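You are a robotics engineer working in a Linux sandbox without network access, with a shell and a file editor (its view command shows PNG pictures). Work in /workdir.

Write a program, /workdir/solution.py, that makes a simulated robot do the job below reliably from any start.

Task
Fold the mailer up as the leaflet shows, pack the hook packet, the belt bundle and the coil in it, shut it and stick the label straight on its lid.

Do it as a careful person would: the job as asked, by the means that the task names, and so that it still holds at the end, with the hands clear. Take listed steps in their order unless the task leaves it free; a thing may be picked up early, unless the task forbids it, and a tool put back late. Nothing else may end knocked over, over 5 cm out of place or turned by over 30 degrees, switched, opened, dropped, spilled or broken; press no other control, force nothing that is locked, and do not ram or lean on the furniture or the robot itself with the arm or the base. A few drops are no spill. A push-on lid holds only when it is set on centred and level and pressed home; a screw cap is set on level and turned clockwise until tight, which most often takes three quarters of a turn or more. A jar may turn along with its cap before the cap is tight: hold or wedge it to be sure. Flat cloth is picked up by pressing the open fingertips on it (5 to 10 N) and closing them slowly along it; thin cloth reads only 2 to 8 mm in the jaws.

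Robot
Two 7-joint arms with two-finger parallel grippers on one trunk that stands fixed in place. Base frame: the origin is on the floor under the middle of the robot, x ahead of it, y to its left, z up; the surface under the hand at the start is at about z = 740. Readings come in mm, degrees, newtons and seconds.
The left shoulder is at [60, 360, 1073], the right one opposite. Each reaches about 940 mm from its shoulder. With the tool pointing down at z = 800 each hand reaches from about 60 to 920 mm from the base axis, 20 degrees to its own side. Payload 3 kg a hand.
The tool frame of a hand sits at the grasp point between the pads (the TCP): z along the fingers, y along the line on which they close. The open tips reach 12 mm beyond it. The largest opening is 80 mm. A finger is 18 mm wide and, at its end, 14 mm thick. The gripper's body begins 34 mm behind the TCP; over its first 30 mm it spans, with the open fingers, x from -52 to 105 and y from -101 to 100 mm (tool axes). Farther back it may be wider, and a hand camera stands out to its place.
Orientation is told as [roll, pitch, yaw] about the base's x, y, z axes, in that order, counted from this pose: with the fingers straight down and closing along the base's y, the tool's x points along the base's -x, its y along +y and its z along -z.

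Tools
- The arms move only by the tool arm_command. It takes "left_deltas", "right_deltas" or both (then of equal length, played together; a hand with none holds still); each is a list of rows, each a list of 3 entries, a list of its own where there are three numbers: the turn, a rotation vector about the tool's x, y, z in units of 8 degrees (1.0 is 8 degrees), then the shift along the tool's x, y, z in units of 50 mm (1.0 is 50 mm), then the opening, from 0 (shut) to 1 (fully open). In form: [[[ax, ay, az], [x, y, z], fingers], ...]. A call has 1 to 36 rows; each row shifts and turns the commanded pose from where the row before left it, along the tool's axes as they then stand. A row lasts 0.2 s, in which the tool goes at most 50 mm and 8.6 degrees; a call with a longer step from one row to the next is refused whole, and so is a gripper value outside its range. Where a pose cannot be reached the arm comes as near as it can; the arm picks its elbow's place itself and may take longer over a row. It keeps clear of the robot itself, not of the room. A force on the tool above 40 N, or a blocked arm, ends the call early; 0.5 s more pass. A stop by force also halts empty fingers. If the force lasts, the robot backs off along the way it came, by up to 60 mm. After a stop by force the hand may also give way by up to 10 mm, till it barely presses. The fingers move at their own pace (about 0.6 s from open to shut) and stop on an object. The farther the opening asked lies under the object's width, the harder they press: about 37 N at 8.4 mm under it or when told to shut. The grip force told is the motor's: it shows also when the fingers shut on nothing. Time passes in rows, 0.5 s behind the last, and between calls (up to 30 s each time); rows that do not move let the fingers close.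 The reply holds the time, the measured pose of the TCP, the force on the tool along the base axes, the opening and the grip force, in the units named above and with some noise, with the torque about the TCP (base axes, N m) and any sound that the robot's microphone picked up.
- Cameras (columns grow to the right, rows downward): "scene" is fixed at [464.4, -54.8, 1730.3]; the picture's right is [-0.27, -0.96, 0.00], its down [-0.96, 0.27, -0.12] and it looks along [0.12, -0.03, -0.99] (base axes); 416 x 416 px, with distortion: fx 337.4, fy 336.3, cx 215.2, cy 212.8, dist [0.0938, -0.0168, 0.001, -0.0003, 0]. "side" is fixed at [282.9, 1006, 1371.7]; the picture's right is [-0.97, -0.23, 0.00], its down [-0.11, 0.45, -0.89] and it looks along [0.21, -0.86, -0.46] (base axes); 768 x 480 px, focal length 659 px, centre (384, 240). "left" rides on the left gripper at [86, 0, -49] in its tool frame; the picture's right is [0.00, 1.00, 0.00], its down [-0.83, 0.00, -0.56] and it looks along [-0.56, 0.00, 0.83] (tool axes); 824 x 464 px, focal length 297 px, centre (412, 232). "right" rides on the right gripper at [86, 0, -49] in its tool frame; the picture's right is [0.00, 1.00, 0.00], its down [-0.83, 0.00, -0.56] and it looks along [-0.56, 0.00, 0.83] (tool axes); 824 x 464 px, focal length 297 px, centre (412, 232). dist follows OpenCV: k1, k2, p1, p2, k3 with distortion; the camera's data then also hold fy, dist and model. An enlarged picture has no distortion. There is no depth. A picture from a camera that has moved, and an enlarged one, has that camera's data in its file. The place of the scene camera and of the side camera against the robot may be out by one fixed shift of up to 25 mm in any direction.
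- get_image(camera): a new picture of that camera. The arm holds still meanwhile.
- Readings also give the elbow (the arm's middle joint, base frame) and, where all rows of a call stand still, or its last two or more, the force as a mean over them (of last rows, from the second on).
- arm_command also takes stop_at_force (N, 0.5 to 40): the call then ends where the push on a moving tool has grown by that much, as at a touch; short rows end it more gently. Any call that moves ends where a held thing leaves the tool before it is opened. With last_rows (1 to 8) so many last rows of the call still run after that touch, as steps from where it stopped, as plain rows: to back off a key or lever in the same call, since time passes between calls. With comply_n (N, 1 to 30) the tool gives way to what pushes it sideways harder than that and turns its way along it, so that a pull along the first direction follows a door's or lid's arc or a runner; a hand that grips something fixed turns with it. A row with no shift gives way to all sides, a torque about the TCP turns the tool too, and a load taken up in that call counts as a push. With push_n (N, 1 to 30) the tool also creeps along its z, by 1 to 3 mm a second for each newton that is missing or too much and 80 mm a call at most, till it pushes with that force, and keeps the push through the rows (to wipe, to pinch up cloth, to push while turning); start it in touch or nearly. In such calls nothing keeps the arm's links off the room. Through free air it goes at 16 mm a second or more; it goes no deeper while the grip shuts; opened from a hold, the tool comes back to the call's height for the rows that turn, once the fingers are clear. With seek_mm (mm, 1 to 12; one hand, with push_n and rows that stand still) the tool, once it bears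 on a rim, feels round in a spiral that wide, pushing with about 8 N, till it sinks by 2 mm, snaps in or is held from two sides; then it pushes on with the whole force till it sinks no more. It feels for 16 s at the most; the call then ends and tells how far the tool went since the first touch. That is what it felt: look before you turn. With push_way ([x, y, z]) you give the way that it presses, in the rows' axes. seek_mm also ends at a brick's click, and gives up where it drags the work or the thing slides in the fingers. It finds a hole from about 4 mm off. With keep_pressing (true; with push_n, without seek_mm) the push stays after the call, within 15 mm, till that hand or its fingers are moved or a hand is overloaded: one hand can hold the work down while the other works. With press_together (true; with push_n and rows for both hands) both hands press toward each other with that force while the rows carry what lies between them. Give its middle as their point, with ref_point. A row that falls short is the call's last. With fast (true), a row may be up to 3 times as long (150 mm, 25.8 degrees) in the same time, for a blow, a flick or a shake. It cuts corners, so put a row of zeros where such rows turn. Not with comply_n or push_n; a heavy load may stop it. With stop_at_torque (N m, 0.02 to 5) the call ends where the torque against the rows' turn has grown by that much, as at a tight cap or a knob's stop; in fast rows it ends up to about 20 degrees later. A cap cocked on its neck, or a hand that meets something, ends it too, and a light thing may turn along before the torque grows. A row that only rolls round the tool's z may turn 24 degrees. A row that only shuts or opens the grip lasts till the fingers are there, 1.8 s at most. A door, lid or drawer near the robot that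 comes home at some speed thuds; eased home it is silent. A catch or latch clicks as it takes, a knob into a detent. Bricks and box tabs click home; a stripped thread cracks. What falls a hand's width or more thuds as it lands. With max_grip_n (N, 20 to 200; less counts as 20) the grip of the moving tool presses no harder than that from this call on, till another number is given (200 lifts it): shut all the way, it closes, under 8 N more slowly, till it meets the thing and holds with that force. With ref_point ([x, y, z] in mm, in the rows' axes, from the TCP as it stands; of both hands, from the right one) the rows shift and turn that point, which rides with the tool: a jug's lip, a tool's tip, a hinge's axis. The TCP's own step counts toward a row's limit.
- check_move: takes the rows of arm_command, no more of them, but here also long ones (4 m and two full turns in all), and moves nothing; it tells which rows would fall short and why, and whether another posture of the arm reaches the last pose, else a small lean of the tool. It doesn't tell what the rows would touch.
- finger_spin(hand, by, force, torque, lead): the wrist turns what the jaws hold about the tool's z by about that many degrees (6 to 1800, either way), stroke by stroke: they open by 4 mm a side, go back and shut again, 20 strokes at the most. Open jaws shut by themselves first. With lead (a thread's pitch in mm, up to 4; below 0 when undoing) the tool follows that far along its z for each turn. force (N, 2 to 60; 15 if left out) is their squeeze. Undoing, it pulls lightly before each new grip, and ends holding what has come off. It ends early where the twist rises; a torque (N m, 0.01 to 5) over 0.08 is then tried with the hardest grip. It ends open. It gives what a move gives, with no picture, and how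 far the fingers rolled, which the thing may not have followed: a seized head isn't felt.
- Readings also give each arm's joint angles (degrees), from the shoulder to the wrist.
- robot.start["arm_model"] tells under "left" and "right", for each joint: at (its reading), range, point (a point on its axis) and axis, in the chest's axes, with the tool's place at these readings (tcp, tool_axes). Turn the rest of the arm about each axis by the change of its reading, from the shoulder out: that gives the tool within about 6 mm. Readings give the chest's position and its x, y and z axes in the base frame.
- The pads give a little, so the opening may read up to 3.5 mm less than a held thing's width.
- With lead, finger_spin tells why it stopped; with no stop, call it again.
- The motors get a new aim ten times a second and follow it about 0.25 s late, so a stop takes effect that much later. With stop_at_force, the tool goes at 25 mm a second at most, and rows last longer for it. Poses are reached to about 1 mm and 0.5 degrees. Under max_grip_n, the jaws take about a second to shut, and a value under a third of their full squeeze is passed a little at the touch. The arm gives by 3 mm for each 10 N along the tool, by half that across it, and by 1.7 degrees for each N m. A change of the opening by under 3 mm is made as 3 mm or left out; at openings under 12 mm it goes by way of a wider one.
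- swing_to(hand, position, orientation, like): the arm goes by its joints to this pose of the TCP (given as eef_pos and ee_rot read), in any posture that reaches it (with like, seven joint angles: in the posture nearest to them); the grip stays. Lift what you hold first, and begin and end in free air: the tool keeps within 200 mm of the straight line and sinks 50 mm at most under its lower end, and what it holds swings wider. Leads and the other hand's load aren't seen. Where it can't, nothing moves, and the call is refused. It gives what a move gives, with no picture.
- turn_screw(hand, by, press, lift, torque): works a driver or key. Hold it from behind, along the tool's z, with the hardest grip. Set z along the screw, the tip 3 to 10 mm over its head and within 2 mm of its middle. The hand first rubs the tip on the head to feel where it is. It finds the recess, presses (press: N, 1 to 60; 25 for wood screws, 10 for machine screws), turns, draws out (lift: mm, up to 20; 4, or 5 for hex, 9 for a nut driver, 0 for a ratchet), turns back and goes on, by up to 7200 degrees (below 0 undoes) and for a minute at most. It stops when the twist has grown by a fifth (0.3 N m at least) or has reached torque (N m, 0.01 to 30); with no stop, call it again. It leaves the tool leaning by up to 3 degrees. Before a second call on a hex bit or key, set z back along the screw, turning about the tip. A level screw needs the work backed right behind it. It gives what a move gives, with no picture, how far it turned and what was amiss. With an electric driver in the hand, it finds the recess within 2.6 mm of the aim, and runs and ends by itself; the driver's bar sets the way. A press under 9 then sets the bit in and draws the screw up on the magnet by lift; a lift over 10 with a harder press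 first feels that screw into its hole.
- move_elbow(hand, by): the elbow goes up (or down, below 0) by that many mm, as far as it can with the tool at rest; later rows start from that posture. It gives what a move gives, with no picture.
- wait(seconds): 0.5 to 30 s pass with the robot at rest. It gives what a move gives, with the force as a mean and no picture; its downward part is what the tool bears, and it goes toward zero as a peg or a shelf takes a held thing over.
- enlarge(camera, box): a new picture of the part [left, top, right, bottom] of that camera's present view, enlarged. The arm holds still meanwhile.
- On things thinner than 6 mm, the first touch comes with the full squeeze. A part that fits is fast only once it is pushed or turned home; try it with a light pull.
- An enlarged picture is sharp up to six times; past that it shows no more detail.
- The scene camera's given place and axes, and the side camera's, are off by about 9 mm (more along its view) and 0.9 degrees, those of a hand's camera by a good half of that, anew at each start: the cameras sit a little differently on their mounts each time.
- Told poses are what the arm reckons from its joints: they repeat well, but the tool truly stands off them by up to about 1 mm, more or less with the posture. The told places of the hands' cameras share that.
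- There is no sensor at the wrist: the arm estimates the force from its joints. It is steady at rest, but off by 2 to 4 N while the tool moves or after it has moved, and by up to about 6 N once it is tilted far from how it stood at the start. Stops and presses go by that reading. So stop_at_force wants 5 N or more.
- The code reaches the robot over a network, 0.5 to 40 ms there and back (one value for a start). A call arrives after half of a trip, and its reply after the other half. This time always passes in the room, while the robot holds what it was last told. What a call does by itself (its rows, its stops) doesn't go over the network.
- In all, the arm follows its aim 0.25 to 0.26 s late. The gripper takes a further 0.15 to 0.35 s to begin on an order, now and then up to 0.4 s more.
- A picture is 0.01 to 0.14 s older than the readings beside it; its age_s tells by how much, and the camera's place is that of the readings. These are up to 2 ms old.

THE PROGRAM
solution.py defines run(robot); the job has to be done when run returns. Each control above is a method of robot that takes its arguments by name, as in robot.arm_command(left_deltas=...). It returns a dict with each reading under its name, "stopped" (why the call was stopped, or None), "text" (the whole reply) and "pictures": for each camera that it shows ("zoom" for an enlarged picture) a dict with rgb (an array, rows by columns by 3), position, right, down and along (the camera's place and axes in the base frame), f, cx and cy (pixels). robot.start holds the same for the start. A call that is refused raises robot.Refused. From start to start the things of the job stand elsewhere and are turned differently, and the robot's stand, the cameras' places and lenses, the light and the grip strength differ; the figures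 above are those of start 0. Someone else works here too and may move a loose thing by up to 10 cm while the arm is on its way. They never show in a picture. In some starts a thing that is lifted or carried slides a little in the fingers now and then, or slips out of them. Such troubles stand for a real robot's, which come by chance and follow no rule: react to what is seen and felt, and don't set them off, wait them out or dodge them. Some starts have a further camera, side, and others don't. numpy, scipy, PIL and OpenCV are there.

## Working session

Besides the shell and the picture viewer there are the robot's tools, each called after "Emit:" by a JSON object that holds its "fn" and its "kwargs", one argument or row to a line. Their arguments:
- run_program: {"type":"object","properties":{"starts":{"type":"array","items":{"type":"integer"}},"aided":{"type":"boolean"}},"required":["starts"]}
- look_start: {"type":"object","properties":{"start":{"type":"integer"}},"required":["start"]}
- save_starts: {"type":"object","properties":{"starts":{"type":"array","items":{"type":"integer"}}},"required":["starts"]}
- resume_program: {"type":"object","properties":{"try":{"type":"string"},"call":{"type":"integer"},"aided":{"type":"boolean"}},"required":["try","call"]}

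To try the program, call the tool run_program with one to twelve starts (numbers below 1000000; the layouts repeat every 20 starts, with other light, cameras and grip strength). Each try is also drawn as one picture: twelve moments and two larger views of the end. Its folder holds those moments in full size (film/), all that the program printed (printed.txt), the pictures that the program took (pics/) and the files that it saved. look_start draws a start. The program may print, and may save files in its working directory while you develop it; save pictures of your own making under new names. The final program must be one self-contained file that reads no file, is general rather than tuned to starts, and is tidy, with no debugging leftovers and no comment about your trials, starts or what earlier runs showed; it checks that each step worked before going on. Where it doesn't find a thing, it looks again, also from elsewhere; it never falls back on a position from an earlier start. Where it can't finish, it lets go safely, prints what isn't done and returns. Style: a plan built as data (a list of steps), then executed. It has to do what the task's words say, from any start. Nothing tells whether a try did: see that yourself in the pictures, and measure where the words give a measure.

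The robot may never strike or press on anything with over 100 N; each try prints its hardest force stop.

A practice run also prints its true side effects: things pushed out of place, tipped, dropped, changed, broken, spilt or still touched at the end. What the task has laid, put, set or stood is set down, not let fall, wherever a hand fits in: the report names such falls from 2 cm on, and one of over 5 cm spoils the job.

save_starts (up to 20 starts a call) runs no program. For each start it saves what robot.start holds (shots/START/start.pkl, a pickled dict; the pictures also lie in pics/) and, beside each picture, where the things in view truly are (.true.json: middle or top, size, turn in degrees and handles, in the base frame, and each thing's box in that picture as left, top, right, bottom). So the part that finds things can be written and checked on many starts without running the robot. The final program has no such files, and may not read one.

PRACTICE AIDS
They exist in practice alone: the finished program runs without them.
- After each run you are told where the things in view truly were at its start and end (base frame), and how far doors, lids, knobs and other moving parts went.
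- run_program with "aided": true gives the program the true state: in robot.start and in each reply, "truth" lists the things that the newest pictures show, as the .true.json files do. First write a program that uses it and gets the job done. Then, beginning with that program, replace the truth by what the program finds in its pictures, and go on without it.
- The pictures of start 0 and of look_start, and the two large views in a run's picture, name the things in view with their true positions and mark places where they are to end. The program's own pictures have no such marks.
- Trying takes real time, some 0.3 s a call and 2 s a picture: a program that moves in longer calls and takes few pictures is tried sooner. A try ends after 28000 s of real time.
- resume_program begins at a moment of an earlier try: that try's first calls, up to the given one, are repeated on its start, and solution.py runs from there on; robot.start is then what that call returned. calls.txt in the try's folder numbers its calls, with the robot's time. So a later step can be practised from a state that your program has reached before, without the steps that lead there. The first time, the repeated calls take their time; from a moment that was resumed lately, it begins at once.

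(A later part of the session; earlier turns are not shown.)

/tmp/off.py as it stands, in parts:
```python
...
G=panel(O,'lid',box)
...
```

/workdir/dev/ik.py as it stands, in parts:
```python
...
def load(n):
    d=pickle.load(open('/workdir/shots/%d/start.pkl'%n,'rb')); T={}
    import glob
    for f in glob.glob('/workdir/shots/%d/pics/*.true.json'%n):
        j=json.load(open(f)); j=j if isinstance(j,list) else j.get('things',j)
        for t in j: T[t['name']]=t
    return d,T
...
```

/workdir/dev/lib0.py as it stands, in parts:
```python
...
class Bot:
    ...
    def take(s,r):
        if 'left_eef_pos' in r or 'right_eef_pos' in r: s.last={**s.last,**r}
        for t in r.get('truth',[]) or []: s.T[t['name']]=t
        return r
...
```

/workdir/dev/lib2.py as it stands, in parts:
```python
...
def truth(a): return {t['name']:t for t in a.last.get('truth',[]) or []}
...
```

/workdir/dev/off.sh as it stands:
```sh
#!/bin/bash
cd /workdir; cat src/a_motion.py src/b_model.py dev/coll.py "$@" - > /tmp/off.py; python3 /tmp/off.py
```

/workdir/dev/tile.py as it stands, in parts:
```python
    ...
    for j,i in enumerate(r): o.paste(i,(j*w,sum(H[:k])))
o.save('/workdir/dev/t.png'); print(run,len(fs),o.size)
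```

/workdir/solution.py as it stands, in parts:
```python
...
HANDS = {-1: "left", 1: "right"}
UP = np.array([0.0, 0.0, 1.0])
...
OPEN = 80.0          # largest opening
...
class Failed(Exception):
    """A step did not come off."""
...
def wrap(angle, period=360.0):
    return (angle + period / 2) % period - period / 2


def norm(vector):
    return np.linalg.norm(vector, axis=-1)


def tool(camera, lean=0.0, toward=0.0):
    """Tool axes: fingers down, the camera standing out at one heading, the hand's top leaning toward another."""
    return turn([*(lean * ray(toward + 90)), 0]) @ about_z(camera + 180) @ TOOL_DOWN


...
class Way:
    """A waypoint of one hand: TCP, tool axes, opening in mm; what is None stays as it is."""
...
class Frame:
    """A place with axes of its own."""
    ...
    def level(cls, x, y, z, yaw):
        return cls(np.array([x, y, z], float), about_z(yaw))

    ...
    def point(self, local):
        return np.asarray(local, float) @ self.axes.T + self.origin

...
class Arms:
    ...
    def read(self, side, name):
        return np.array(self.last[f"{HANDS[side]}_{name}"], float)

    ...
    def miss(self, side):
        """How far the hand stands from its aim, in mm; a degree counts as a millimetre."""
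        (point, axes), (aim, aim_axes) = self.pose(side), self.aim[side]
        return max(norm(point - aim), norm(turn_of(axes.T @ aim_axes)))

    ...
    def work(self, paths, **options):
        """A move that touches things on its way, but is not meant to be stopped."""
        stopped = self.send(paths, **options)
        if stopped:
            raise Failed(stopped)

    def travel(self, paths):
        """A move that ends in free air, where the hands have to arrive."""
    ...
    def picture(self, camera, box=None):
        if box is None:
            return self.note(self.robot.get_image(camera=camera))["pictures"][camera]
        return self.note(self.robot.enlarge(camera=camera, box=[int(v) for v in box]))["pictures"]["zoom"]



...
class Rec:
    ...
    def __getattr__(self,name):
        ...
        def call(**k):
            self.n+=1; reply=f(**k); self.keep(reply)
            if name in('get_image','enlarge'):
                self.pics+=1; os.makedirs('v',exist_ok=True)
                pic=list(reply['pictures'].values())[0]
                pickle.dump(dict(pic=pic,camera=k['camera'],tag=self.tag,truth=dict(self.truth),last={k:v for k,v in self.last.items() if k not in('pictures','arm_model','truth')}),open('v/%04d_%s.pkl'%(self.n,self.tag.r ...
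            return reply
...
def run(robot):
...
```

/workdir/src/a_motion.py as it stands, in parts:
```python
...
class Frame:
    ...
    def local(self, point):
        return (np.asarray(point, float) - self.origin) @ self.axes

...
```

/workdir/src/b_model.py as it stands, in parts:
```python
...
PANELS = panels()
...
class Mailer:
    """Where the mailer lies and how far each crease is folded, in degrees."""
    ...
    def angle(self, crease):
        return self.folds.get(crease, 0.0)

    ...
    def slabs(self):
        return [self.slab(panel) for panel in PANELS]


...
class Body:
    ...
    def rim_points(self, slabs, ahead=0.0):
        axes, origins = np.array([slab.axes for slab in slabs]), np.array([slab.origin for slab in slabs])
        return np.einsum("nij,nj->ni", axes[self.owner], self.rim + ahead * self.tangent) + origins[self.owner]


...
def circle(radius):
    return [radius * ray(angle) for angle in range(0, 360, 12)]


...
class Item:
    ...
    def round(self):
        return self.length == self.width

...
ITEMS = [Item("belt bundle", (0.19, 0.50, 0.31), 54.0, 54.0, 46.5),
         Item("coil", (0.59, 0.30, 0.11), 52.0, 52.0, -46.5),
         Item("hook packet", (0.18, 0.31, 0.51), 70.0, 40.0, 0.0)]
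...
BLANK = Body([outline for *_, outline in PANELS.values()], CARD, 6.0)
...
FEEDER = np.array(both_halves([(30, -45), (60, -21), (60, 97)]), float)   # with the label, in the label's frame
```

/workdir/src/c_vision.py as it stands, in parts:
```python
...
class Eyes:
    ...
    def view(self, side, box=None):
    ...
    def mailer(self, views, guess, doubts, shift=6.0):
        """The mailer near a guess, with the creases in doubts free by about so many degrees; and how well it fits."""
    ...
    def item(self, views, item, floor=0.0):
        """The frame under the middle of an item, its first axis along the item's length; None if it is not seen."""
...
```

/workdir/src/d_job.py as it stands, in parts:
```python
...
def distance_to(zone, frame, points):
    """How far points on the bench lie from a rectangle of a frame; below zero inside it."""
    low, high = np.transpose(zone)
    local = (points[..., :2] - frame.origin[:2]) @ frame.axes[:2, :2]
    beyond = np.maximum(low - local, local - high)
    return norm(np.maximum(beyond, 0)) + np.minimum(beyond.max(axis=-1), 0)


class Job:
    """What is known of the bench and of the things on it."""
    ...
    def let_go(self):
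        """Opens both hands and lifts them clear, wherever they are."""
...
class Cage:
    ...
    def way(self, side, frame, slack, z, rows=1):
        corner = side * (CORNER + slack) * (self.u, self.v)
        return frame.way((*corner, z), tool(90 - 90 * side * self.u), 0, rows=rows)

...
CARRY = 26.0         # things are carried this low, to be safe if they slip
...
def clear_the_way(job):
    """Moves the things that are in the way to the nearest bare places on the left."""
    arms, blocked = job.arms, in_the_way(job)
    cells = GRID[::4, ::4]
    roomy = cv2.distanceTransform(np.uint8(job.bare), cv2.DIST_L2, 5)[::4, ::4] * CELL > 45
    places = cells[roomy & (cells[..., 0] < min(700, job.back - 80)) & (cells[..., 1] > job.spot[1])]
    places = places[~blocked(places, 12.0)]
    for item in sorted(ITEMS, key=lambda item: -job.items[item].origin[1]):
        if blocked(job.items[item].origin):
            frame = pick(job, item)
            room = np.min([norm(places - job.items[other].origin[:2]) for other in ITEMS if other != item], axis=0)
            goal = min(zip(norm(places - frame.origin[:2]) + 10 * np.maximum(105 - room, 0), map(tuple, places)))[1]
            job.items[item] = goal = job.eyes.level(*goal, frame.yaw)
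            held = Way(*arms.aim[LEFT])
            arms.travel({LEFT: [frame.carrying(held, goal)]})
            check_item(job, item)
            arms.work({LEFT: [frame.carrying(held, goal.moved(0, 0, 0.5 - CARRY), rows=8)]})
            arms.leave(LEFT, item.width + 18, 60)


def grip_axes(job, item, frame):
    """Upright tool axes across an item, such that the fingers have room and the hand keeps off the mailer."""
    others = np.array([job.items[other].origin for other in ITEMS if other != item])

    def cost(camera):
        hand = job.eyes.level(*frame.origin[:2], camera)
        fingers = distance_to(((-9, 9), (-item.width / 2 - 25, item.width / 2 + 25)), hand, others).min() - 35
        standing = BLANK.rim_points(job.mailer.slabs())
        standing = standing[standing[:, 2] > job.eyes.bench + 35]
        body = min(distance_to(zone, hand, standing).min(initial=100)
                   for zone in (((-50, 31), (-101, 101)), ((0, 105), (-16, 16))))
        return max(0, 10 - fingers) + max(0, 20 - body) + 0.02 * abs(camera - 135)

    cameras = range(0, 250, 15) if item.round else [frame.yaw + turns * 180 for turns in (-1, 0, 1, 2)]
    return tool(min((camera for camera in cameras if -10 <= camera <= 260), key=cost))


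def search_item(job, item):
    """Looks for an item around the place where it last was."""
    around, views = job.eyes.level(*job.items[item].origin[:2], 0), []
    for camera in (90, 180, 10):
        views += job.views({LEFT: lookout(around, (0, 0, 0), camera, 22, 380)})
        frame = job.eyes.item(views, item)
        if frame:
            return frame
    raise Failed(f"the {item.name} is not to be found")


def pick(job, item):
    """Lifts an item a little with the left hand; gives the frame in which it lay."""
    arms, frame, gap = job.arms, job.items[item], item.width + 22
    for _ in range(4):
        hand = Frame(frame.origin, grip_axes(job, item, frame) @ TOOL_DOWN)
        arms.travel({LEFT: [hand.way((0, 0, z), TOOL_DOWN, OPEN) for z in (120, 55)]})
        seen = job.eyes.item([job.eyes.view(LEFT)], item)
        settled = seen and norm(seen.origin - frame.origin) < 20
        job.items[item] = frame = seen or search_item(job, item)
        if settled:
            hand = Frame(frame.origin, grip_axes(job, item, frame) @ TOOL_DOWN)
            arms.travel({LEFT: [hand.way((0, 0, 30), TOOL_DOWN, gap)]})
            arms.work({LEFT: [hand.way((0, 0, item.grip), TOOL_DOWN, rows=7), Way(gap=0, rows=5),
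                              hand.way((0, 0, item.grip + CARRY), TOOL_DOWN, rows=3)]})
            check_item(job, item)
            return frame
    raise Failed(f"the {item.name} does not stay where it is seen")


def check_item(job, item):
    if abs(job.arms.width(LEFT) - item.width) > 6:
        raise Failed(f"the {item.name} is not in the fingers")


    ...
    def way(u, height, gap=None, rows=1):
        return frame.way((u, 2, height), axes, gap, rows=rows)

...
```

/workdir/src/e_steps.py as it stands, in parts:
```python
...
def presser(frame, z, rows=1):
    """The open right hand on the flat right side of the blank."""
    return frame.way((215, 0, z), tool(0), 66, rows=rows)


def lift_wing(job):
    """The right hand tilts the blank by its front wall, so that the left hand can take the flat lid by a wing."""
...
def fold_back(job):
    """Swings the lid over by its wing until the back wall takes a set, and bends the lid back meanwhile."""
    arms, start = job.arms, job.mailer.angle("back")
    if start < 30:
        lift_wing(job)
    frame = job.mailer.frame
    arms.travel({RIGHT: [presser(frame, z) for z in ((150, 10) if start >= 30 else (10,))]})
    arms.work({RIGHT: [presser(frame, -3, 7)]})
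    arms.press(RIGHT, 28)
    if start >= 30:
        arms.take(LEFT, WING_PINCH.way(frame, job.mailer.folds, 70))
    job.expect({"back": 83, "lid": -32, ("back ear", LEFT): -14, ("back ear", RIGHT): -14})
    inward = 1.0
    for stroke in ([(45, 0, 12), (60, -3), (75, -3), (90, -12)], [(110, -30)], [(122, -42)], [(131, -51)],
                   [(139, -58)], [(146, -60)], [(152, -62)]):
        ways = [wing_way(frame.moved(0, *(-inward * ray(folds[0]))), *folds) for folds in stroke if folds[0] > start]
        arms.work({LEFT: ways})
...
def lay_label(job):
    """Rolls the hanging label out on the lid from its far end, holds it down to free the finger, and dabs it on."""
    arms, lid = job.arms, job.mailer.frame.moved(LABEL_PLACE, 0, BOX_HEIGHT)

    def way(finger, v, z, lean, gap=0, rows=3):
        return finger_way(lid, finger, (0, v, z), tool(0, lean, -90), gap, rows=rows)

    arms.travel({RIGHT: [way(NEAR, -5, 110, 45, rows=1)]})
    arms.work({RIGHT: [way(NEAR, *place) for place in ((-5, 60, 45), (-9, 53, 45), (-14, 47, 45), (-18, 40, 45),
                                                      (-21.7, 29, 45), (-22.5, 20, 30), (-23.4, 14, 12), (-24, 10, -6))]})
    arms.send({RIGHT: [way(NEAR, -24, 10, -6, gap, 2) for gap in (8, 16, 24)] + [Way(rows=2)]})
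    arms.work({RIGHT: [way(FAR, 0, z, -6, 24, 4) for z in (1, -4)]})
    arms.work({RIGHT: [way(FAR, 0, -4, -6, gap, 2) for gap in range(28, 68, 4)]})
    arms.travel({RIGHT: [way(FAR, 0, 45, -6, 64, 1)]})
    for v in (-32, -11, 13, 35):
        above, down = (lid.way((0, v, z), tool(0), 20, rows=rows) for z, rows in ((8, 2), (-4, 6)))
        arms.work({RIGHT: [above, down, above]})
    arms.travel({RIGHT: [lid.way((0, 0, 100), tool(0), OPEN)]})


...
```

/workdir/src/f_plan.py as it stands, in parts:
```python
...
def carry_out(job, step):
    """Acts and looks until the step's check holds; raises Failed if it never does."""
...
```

```bash
cd /workdir; python3 - <<'E'
p='src/e_steps.py'; s=open(p).read()
s=s.replace('''    if start < 30:
        lift_wing(job)
    frame = job.mailer.frame
    arms.travel({RIGHT: [presser(frame, z) for z in ((150, 10) if start >= 30 else (10,))]})
''','''    if start < 30:
        lift_wing(job)
    else:
        arms.travel({RIGHT: [presser(job.mailer.frame, z) for z in (150, 10)]})
    frame = job.mailer.frame
''')
s=s.replace("above, down = (lid.way((0, v, z), tool(0), 20,","above, down = (lid.way((0, v, z), tool(-90), 20,").replace("lid.way((0, 0, 100), tool(0), OPEN)","lid.way((0, 0, 100), tool(-90), OPEN)")
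open(p,'w').write(s)
p='src/d_job.py'; s=open(p).read()
a=s.index('def grip_axes'); b=s.index('def search_item')
s=s[:a]+'''def over_item(job, item, z, gap=None, rows=1):
    """The upright left hand over an item, turned so that the fingers have room and the hand keeps off the mailer."""
    frame, others = job.items[item], np.array([job.items[other].origin for other in ITEMS if other != item])
    standing = BLANK.rim_points(job.mailer.slabs())
    standing = standing[standing[:, 2] > job.eyes.bench + 35]

    def cost(camera):
        hand = job.eyes.level(*frame.origin[:2], camera)
        fingers = distance_to(((-9, 9), (-item.width / 2 - 25, item.width / 2 + 25)), hand, others).min() - 35
        body = min(distance_to(zone, hand, standing).min(initial=100)
                   for zone in (((-50, 31), (-101, 101)), ((0, 105), (-16, 16))))
        return max(0, 10 - fingers) + max(0, 20 - body) + 0.02 * abs(camera - 135)

    cameras = range(0, 250, 15) if item.round else [frame.yaw + turns * 180 for turns in (-1, 0, 1, 2)]
    camera = min((camera for camera in cameras if -10 <= camera <= 260), key=cost)
    return job.eyes.level(*frame.origin[:2], 0).way((0, 0, z), tool(camera), gap, rows=rows)


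'''+s[b:]
a=s.index('def pick('); b=s.index('def check_item')
s=s[:a]+'''def pick(job, item):
    """Lifts an item a little with the left hand; gives the frame in which it lay."""
    arms, over = job.arms, partial(over_item, job, item)
    for _ in range(4):
        arms.travel({LEFT: [over(120, OPEN), over(55)]})
        before, seen = job.items[item], job.eyes.item([job.eyes.view(LEFT)], item)
        job.items[item] = seen or search_item(job, item)
        if seen and norm(seen.origin - before.origin) < 20:
            arms.travel({LEFT: [over(30, item.width + 22)]})
            arms.work({LEFT: [over(item.grip, rows=7), Way(gap=0, rows=5), over(item.grip + CARRY, rows=3)]})
            check_item(job, item)
            return seen
    raise Failed(f"the {item.name} does not stay where it is seen")


'''+s[b:]
open(p,'w').write(s)
E
cat > dev/harness.py <<'E'


# ================================================================ dev harness
import pickle, os, sys, time, inspect, traceback
NAMES={'front':'mailer front wall','back':'mailer back wall','lid':'mailer lid','flap':'mailer tuck flap'}
for _s,_n in HANDS.items():
    for _k,_v in (('wing','lid wing'),('front ear','front ear'),('back ear','back ear'),('outer','outer wall'),('top','wall top'),('inner','inner wall')): NAMES[_k,_s]='mailer %s %s'%(_n,_v)
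def short(k): return k[:2] if isinstance(k,str) else 'LR'[k[1]>0]+''.join(w[0] for w in k[0].split())
LOG=None
def log(*a): print(*a,file=LOG,flush=True)
def tfolds(R,age=1e9): return {k:R.truth[n]['now'] for k,n in NAMES.items() if n in R.truth and R.last['time']-R.truth[n]['at']<=age}
def ftext(f): return ' '.join('%s=%.0f'%(short(k),v) for k,v in f.items() if abs(v)>1.5)
def where():
    fs=[f for f in inspect.stack(0)[2:] if f.function not in('call','send','work','travel','note','picture','view','run','carry_out','<listcomp>','<dictcomp>','keep','_run_code','_run_module_code','run_path','<module>','_run_module_as_main','dev_run','<lambda>')]
    return '/'.join('%s:%d'%(f.function,f.lineno) if i==0 else f.function for i,f in enumerate(fs[:2]))
class Rec:
    def __init__(self,robot,first=0):
        self.r=robot; self.start=robot.start; self.Refused=robot.Refused; self.n=first; self.tag='start'; self.truth={}; self.last=dict(robot.start); self.keep(robot.start); self.job=None; self.FAKE=hasattr(robot,'FAKE') and robot.FAKE is True
    def keep(self,reply):
        self.last.update(reply)
        for t in reply.get('truth') or []: self.truth[t['name']]=dict(t,at=self.last['time'])
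    def __getattr__(self,name):
        f=getattr(self.r,name)
        def call(**k):
            self.n+=1; reply=f(**k); self.keep(reply); w=where()
            if self.FAKE: self.r.mark(w,self.tag); return reply
            if name in('get_image','enlarge'):
                os.makedirs('v',exist_ok=True); j=self.job
                pickle.dump(dict(pic=list(reply['pictures'].values())[0],camera=k['camera'],tag=self.tag,where=w,truth=dict(self.truth),last={k:v for k,v in self.last.items() if k not in('pictures','arm_model','truth')},
                    state=None if j is None else dict(mount=j.eyes.mount,cast=j.eyes.cast,bench=j.eyes.bench,doubts=dict(j.doubts),folds=j.mailer and dict(j.mailer.folds),frame=j.mailer and [*j.mailer.frame.origin,j.mailer.frame.yaw])),open('v/%04d.pkl'%self.n,'wb'))
            elif name!='check_move':
                o='%3d %5.1f %s'%(self.n,self.last['time'],w)
                for s,h in HANDS.items():
                    if h+'_deltas' in k or k.get('hand')==h or abs(np.array(reply[h+'_contact_force'])).max()>6:
                        o+=' %s%s w%.1f'%('LR'[s>0],str(np.round(reply[h+'_contact_force']).astype(int).tolist()).replace(' ',''),reply[h+'_width'])
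                        if self.job and self.job.arms.miss(s)>3.5 and name=='arm_command': o+=' m%.0f'%self.job.arms.miss(s)
                m=self.truth.get('mailer')
                if m and m['at']==self.last['time']: o+=' >%d,%d,%d y%.0f t%d'%(*m['centre'],m['yaw'],m['tilt'])
                ch={k_:v for k_,v in tfolds(self,0).items() if abs(v-self.seen.get(k_,0))>1.9}; self.seen.update(ch)
                log(o,' '.join('%s=%.0f'%(short(k_),v) for k_,v in ch.items()),*[l[:150] for l in reply['text'].split('\n') if not l.startswith(('left_','right_','left j','right j','chest','time','stops'))])
            return reply
        return call
    seen={}
def joints(a): log('   J',[a.read(s,'joint angles').round().astype(int).tolist() for s in HANDS])
def dev_run(robot,first=0,last=99,state=None,truth_folds=True,truth_pose=False,after=None):
    global LOG
    LOG=open('log.txt','w'); t0=time.time(); saved=state and pickle.load(open('/workdir/runs/'+state,'rb'))
    R=Rec(robot,saved['n'] if saved else 0); job=R.job=Job(R)
    if saved:
        thaw=lambda v: Frame(v[1],v[2]) if isinstance(v,tuple) and v[:1]==('F',) else v
        for k,v in saved['job'].items(): setattr(job,k,thaw(v))
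        job.mailer=Mailer(thaw(saved['frame']),saved['folds']); job.items={i:thaw(saved['items'][i.name]) for i in ITEMS}; job.packed={i for i in ITEMS if i.name in saved['packed']}
        job.eyes.mount,job.eyes.cast,job.eyes.bench=saved['eyes']; R.truth={**saved['truth'],**R.truth}; first=saved['next']
    find=Job.find_mailer
    def find_mailer(job,views):
        guess=dict(job.mailer.folds); doubts=dict(job.doubts); t=time.time()
        fit=job.eyes.mailer
        shares=[]
        def spy(*a,**k): r=fit(*a,**k); shares.append(round(float(r[1]),2)); return r
        job.eyes.mailer=spy; ok=find(job,views); del job.eyes.mailer
        m=R.truth.get('mailer'); F=job.mailer.frame; tf=tfolds(R)
        log('LOOK',ok,shares,'%.1fs'%(time.time()-t),'at',np.round([*F.origin[:2],F.yaw],1).tolist(),*(['off',np.round([*(F.origin[:2]-m['centre'][:2]),wrap(F.yaw-m['yaw'])],1).tolist(),'tilt',m['tilt'],'|',' '.join('%s %.0f/%s'%(short(k),job.mailer.angle(k),'%.0f'%tf[k] if k in tf and R.truth[NAMES[k]]['at']>R.last['time']-6 else '?') for k in doubts),'| true',ftext(tf)] if m else [ftext(job.mailer.folds)]))
        joints(job.arms)
        if m and truth_folds:
            job.mailer.folds={**guess,**tfolds(R,6)}; job.doubts={}
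            if truth_pose or not ok or norm(F.origin[:2]-m['centre'][:2])>5: job.mailer.frame=job.eyes.level(*m['centre'][:2],m['yaw']); log('  pose from truth')
            return True
        return ok
    if R.FAKE: robot.patch(globals(),job)
    else: Job.find_mailer=find_mailer
    import builtins
    globals()['print']=lambda *a,**k: builtins.print(*a,**k) if 'file' in k else (builtins.print(*a,**k),log('!!',*a))
    try:
        for index,step in enumerate(PLAN):
            if not first<=index<=last: continue
            R.tag=step.name; log('== %d %s'%(index,step.name)); carry_out(job,step)
            if index==0:
                log('edge',job.edge,'back',job.back,'spot',job.spot,'mount',{s:np.round(m,1).tolist() for s,m in job.eyes.mount.items()})
                for n,F in [(i.name,f) for i,f in job.items.items()]+[('label',job.label)]:
                    if n in R.truth: log('  ',n,np.round([*(F.origin[:2]-R.truth[n]['centre'][:2]),wrap(F.yaw-R.truth[n]['yaw'],180)],1).tolist())
            for i in ITEMS+[None]:
                n=i.name if i else 'label'
                if n in R.truth and (step.name.startswith(('pack the '+n,'move the')) and i or 'label' in step.name and not i): log('  ',n,R.truth[n]['centre'],R.truth[n]['yaw'],R.truth[n]['tilt'],'believed',(job.items[i].origin.round() if i else ''))
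            if index==2: log('bench',job.eyes.bench)
            freeze=lambda v: ('F',v.origin,v.axes) if isinstance(v,Frame) else v
            pickle.dump(dict(n=R.n,next=index+1,job={k:freeze(v) for k,v in vars(job).items() if k not in('arms','eyes','mailer','items','packed')},frame=freeze(job.mailer.frame),folds=job.mailer.folds,items={i.name:freeze(f) for i,f in job.items.items()},packed=[i.name for i in job.packed],eyes=(job.eyes.mount,job.eyes.cast,job.eyes.bench),truth=R.truth),open('s%d.pkl'%index,'wb'))
            log('-- saved s%d at call %d, real %.0f s'%(index,R.n,time.time()-t0))
        if after: after(job,R)
        print('ok to step',min(last,len(PLAN)-1))
    except (Failed,robot.Refused) as f:
        print('GAVE UP at',R.tag,':',f); job.let_go()
    except Exception:
        log(traceback.format_exc()); raise
E
cat > dev/fake.py <<'E'
"""kinematic stand-in: python3 dev/fake.py [start] runs solution.py without the simulator"""
import pickle,sys,runpy,os,glob,json,numpy as np
from scipy.spatial.transform import Rotation as Ro
D=np.diag([-1.,1,-1])
class Fake:
    FAKE=True
    class Refused(Exception): pass
    def __init__(s,n):
        s.n=n; s.start=pickle.load(open('/workdir/shots/%d/start.pkl'%n,'rb')); s.s={k:v for k,v in s.start.items() if k not in('pictures','arm_model')}; s.rows=[]; s.new=[]; s.T={}
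        for f in glob.glob('/workdir/shots/%d/pics/*.true.json'%n):
            j=json.load(open(f)); s.T.update({t['name']:t for t in (j if isinstance(j,list) else j.get('things',j))})
    def mark(s,where,tag):
        j=s.job; m=j.mailer
        s.rows+=[(tag,where,*r,m and (m.frame.origin.copy(),m.frame.yaw,dict(m.folds))) for r in s.new]; s.new=[]
    def patch(s,G,job):
        s.job=job; E=job.eyes; lv=lambda n,h=0: E.level(*s.T[n]['centre'][:2],s.T[n]['yaw'],h)
        edge=EDGE[s.n]; E.view=lambda *a: None; E.blank=lambda v: G['Mailer'](lv('mailer')); E.calibrate=lambda v,b: b
        E.mailer=lambda v,g,d,*a: (g,1.0); E.front_edge=lambda v: edge; E.back_limit=lambda v,b: BACK[s.n]; E.label=lambda v,f: lv('label',75)
        g=G['GRID']; E.bare=lambda v: (g[...,0]>edge)&(g[...,1]<LEFTEDGE[s.n])
        E.item=lambda v,i,floor=0: (E.level(*job.mailer.frame.point((i.place,0,0))[:2],0) if floor else job.items.get(i) or lv(i.name))
        G['check_item']=lambda *a: None; job.arms.check_grip=lambda s: None; job.arms.bear_down=lambda side,give=0: G['Way'](*job.arms.aim[side])
    def reply(s,dt): s.s['time']+=dt; return dict(s.s,text='heard: click, click',stopped=None)
    def pose(s,h): return np.array(s.s[h+'_eef_pos'],float),Ro.from_euler('xyz',s.s[h+'_ee_rot'],degrees=True).as_matrix()@D
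    def arm_command(s,**k):
        for h in('left','right'):
            rows=k.get(h+'_deltas')
            if not rows: continue
            assert len(rows)<=36; p,A=s.pose(h); n=len(rows)
            for r,t,g in rows:
                assert np.linalg.norm(t)<=1.0001 and np.linalg.norm(r)<=8.6/8,(r,t)
                p=p+A@np.array(t)*50; A=A@Ro.from_rotvec(np.array(r)*8,degrees=True).as_matrix(); s.new.append((h,p,A,g*80))
            if p[2]+12*A[2,2]<740.4 and p[2]+12*A[2,2]>737 and g==0 and A[2,2]<-.999 and len(rows)==9: s.low=True
            s.s[h+'_eef_pos']=p; s.s[h+'_ee_rot']=Ro.from_matrix(A@D).as_euler('xyz',degrees=True); s.s[h+'_width']=g*80
        r=s.reply(n*.2+.5)
        if getattr(s,'low',0):
            s.low=0
            for h in('left','right'): r[h+'_eef_pos']=np.r_[r[h+'_eef_pos'][:2],752.4]
        return r
    def swing_to(s,hand,position,orientation,like=None): s.s[hand+'_eef_pos']=position; s.s[hand+'_ee_rot']=orientation; return s.reply(2.6)
    def wait(s,seconds): return s.reply(seconds)
    def check_move(s,**k): return dict(text='ok')
    def get_image(s,camera): return dict(text='',stopped=None,pictures={camera:s.start['pictures'][camera]})
    def enlarge(s,camera,box): return dict(text='',stopped=None,pictures={'zoom':s.start['pictures'][camera]})
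EDGE=[321,285,219,280,325,340,250,350,221,290,225,255,330,221,320,335,320,205,375,265]
BACK=[850,780,722,850,845,870,750,850,785,800,770,860,810,770,850,730,860,790,880,850]
LEFTEDGE=[750,750,560,620,700,700,600,690,560,750,600,750,750,660,580,750,620,750,620,600]
if __name__=='__main__':
    os.makedirs('/tmp/fake',exist_ok=True); os.chdir('/tmp/fake')
    for n in map(int,sys.argv[1:] or [0]):
        f=Fake(n); runpy.run_path('/workdir/solution.py')['run'](f); pickle.dump(f.rows,open('rows%d.pkl'%n,'wb')); print(n,'robot time %.0f'%f.s['time'],'spot',f.job.spot)
E
cat > dev/dev.sh <<'E'
#!/bin/bash
# usage: dev/dev.sh 'args for dev_run' [extra file]
cd /workdir; { cat src/*.py dev/harness.py $2; echo "def run(robot): dev_run(robot,$1)"; } > solution.py; python3 -m py_compile solution.py
E
chmod +x dev/dev.sh; dev/dev.sh ''; time python3 dev/fake.py 0; cat /tmp/fake/log.txt | head -60
```

```text
ok to step 16
0 robot time 634 spot (np.int64(480), 30)
== 0 find everything
edge 321 back 850 spot (np.int64(480), 30) mount {-1: [0.0, 0.0, 0.0, 0.0, 0.0, 0.0], 1: [0.0, 0.0, 0.0, 0.0, 0.0, 0.0]}
-- saved s0 at call 4, real 0 s
== 1 move the loose things aside
-- saved s1 at call 26, real 3 s
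== 2 slide the blank to the bench's edge
bench 740.4
-- saved s2 at call 31, real 4 s
== 3 fold the front wall up
-- saved s3 at call 44, real 4 s
== 4 fold the back wall up
-- saved s4 at call 69, real 4 s
== 5 fold the left ears in
-- saved s5 at call 86, real 4 s
== 6 fold the right ears in
-- saved s6 at call 103, real 5 s
== 7 roll and lock the right wall
-- saved s7 at call 122, real 5 s
== 8 roll and lock the left wall
-- saved s8 at call 141, real 5 s
== 9 pack the belt bundle
-- saved s9 at call 150, real 5 s
== 10 pack the coil
-- saved s10 at call 159, real 5 s
== 11 pack the hook packet
-- saved s11 at call 167, real 5 s
== 12 fold the left wing in
-- saved s12 at call 178, real 6 s
== 13 fold the right wing in
-- saved s13 at call 189, real 6 s
== 14 fold the tuck flap
-- saved s14 at call 203, real 6 s
== 15 shut the lid
-- saved s15 at call 217, real 6 s
== 16 stick the label on
-- saved s16 at call 233, real 6 s
!! ok to step 16
real	0m9.089s
user	0m7.483s
sys	0m0.487s
```

```bash
cd /workdir; dev/off.sh <<'E'
import pickle
rows=pickle.load(open('/tmp/fake/rows0.pkl','rb'))
P0=Frame.level(480,30,740.4,-90)
from collections import defaultdict
def pts(r):
    H=hand(Way(r[3],r[4]),r[5]); return np.vstack([v[::7] for v in H.values()])
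for h,lim,sg in (('right',83,1),('left',24,-1)):
    prof=defaultdict(lambda:(0,''))
    for r in rows:
        if r[2]!=h or any(k in r[0] for k in('find','move','slide','pack','label')): continue
        Q=P0.local(pts(r)); Q=Q[Q[:,2]<lim]
        for b in np.unique(np.floor(Q[:,1]/20)):
            prof[b]=max(prof[b],(int((sg*Q[np.floor(Q[:,1]/20)==b,0]).max()),r[1]))
    print(h); print('\n'.join('%d %s'%(b*20,prof[b]) for b in sorted(prof)))
E
```

```text
right
-260 (66, 'lift_front:1119/fold_front')
-240 (66, 'lift_wing:1158/fold_back')
-220 (72, 'lift_wing:1158/fold_back')
-200 (78, 'lift_wing:1158/fold_back')
-180 (141, 'lift_front:1112/fold_front')
-160 (141, 'lift_front:1112/fold_front')
-140 (141, 'lift_front:1112/fold_front')
-120 (245, 'press:257/fold_back')
-100 (245, 'press:257/fold_back')
-80 (258, 'hook_back_ear:1231/fold_ears')
-60 (279, 'hook_back_ear:1228/fold_ears')
-40 (428, 'fold_side:1282')
-20 (429, 'fold_side:1282')
0 (429, 'fold_side:1282')
20 (429, 'fold_side:1282')
40 (307, 'hook_back_ear:1228/fold_ears')
60 (304, 'hook_back_ear:1228/fold_ears')
80 (291, 'hook_back_ear:1228/fold_ears')
100 (283, 'hook_back_ear:1228/fold_ears')
120 (283, 'hook_back_ear:1228/fold_ears')
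140 (283, 'hook_back_ear:1228/fold_ears')
160 (276, 'hook_back_ear:1228/fold_ears')
left
-40 (151, 'hook_back_ear:1229/fold_ears')
-20 (215, 'fold_back:1181')
0 (213, 'hook_back_ear:1231/fold_ears')
20 (215, 'hook_back_ear:1231/fold_ears')
40 (219, 'hook_back_ear:1228/fold_ears')
60 (219, 'hook_back_ear:1228/fold_ears')
80 (155, 'hook_back_ear:1228/fold_ears')
100 (156, 'hook_back_ear:1228/fold_ears')
160 (220, 'take:272/lift_wing')
180 (232, 'take:272/lift_wing')
200 (235, 'take:271/lift_wing')
220 (235, 'take:271/lift_wing')
240 (235, 'take:271/lift_wing')
```

```bash
cd /workdir; sed -i 's/^HAND_ZONES = .*\]   #/HAND_ZONES = [((0, 305), (-120, 170)), ((0, 430), (-35, 35))]   #/' src/d_job.py; dev/dev.sh ''; time python3 dev/fake.py $(seq 0 19) | grep -v ^ok
cat > dev/plans.py <<'E'
import pickle
from PIL import Image
exec(open('/workdir/dev/fake.py').read().split("if __name__")[0])
S=.36; ims=[]
for n in range(20):
    rows=pickle.load(open('/tmp/fake/rows%d.pkl'%n,'rb')); T=Fake(n).T; Lb=Frame.level(*T['label']['centre'][:2],740.4,T['label']['yaw'])
    im=np.full((int(850*S),int(1350*S),3),255,np.uint8); px=lambda p: np.round(np.stack([(700-p[...,1])*S,(950-p[...,0])*S],-1)).astype(np.int32)
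    for x in (EDGE[n],BACK[n],170): cv2.line(im,(0,int((950-x)*S)),(600,int((950-x)*S)),(150,150,150))
    cv2.fillPoly(im,[px(Lb.point(np.insert(FEEDER,2,0,axis=1)))],(60,60,90))
    worst=(99,''); last=None; seen=0
    for k,r in enumerate(rows):
        if r[2]=='right' and 'label' not in r[0] and r[3][2]<950 and k%2==0:
            Q=Lb.local(np.vstack([v[::23] for v in hand(Way(r[3],r[4]),r[5]).values()]))
            d=norm(np.maximum(np.maximum([-60,-45,0]-Q,Q-[60,97,76]),0)).min(); worst=min(worst,(round(d),r[1]))
        if r[3][2]<795 and r[0].startswith(('slide','move')): cv2.circle(im,tuple(px(r[3]).tolist()),1,(255,0,0) if r[2]=='left' else (0,0,255),-1)
    F0=Frame.level(*T['mailer']['centre'][:2],0,T['mailer']['yaw']); F1=Frame.level(*rows[-1][6][0],-90)
    for F,c in((F0,(200,140,60)),(F1,(0,170,0))):
        for *_,o in PANELS.values(): cv2.polylines(im,[px(F.point(np.insert(np.array(o,float),2,0,axis=1)))],True,c)
    for i in ITEMS: cv2.circle(im,tuple(px(np.array(T[i.name]['centre'])).tolist()),int(28*S),tuple(int(400*c) for c in i.colour),1)
    cv2.putText(im,'%d  %d %s'%(n,worst[0],worst[1][:22]),(4,14),0,.45,(0,0,0)); ims.append(im)
Image.fromarray(np.vstack([np.hstack(ims[i:i+4]) for i in range(0,20,4)])).save('/workdir/dev/t.png')
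E
dev/off.sh dev/plans.py </dev/null
```

```text
0 robot time 634 spot (np.int64(480), 30)
1 robot time 635 spot (np.int64(480), 0)
2 robot time 639 spot (np.int64(480), 170)
3 robot time 647 spot (np.int64(470), 30)
4 robot time 621 spot (np.int64(480), 0)
5 robot time 638 spot (np.int64(480), 40)
6 robot time 643 spot (np.int64(480), 80)
7 robot time 648 spot (np.int64(475), 0)
8 robot time 641 spot (np.int64(480), 0)
9 robot time 635 spot (np.int64(480), 190)
10 robot time 658 spot (np.int64(460), 0)
11 robot time 637 spot (np.int64(480), 190)
12 robot time 626 spot (np.int64(480), 160)
13 robot time 615 spot (np.int64(480), 10)
14 robot time 664 spot (np.int64(480), 70)
15 robot time 626 spot (np.int64(480), 60)
16 robot time 628 spot (np.int64(480), 130)
17 robot time 624 spot (np.int64(480), 80)
18 robot time 640 spot (np.int64(490), 50)
19 robot time 638 spot (np.int64(480), 0)
real	2m20.200s
user	2m18.519s
sys	0m0.970s
```

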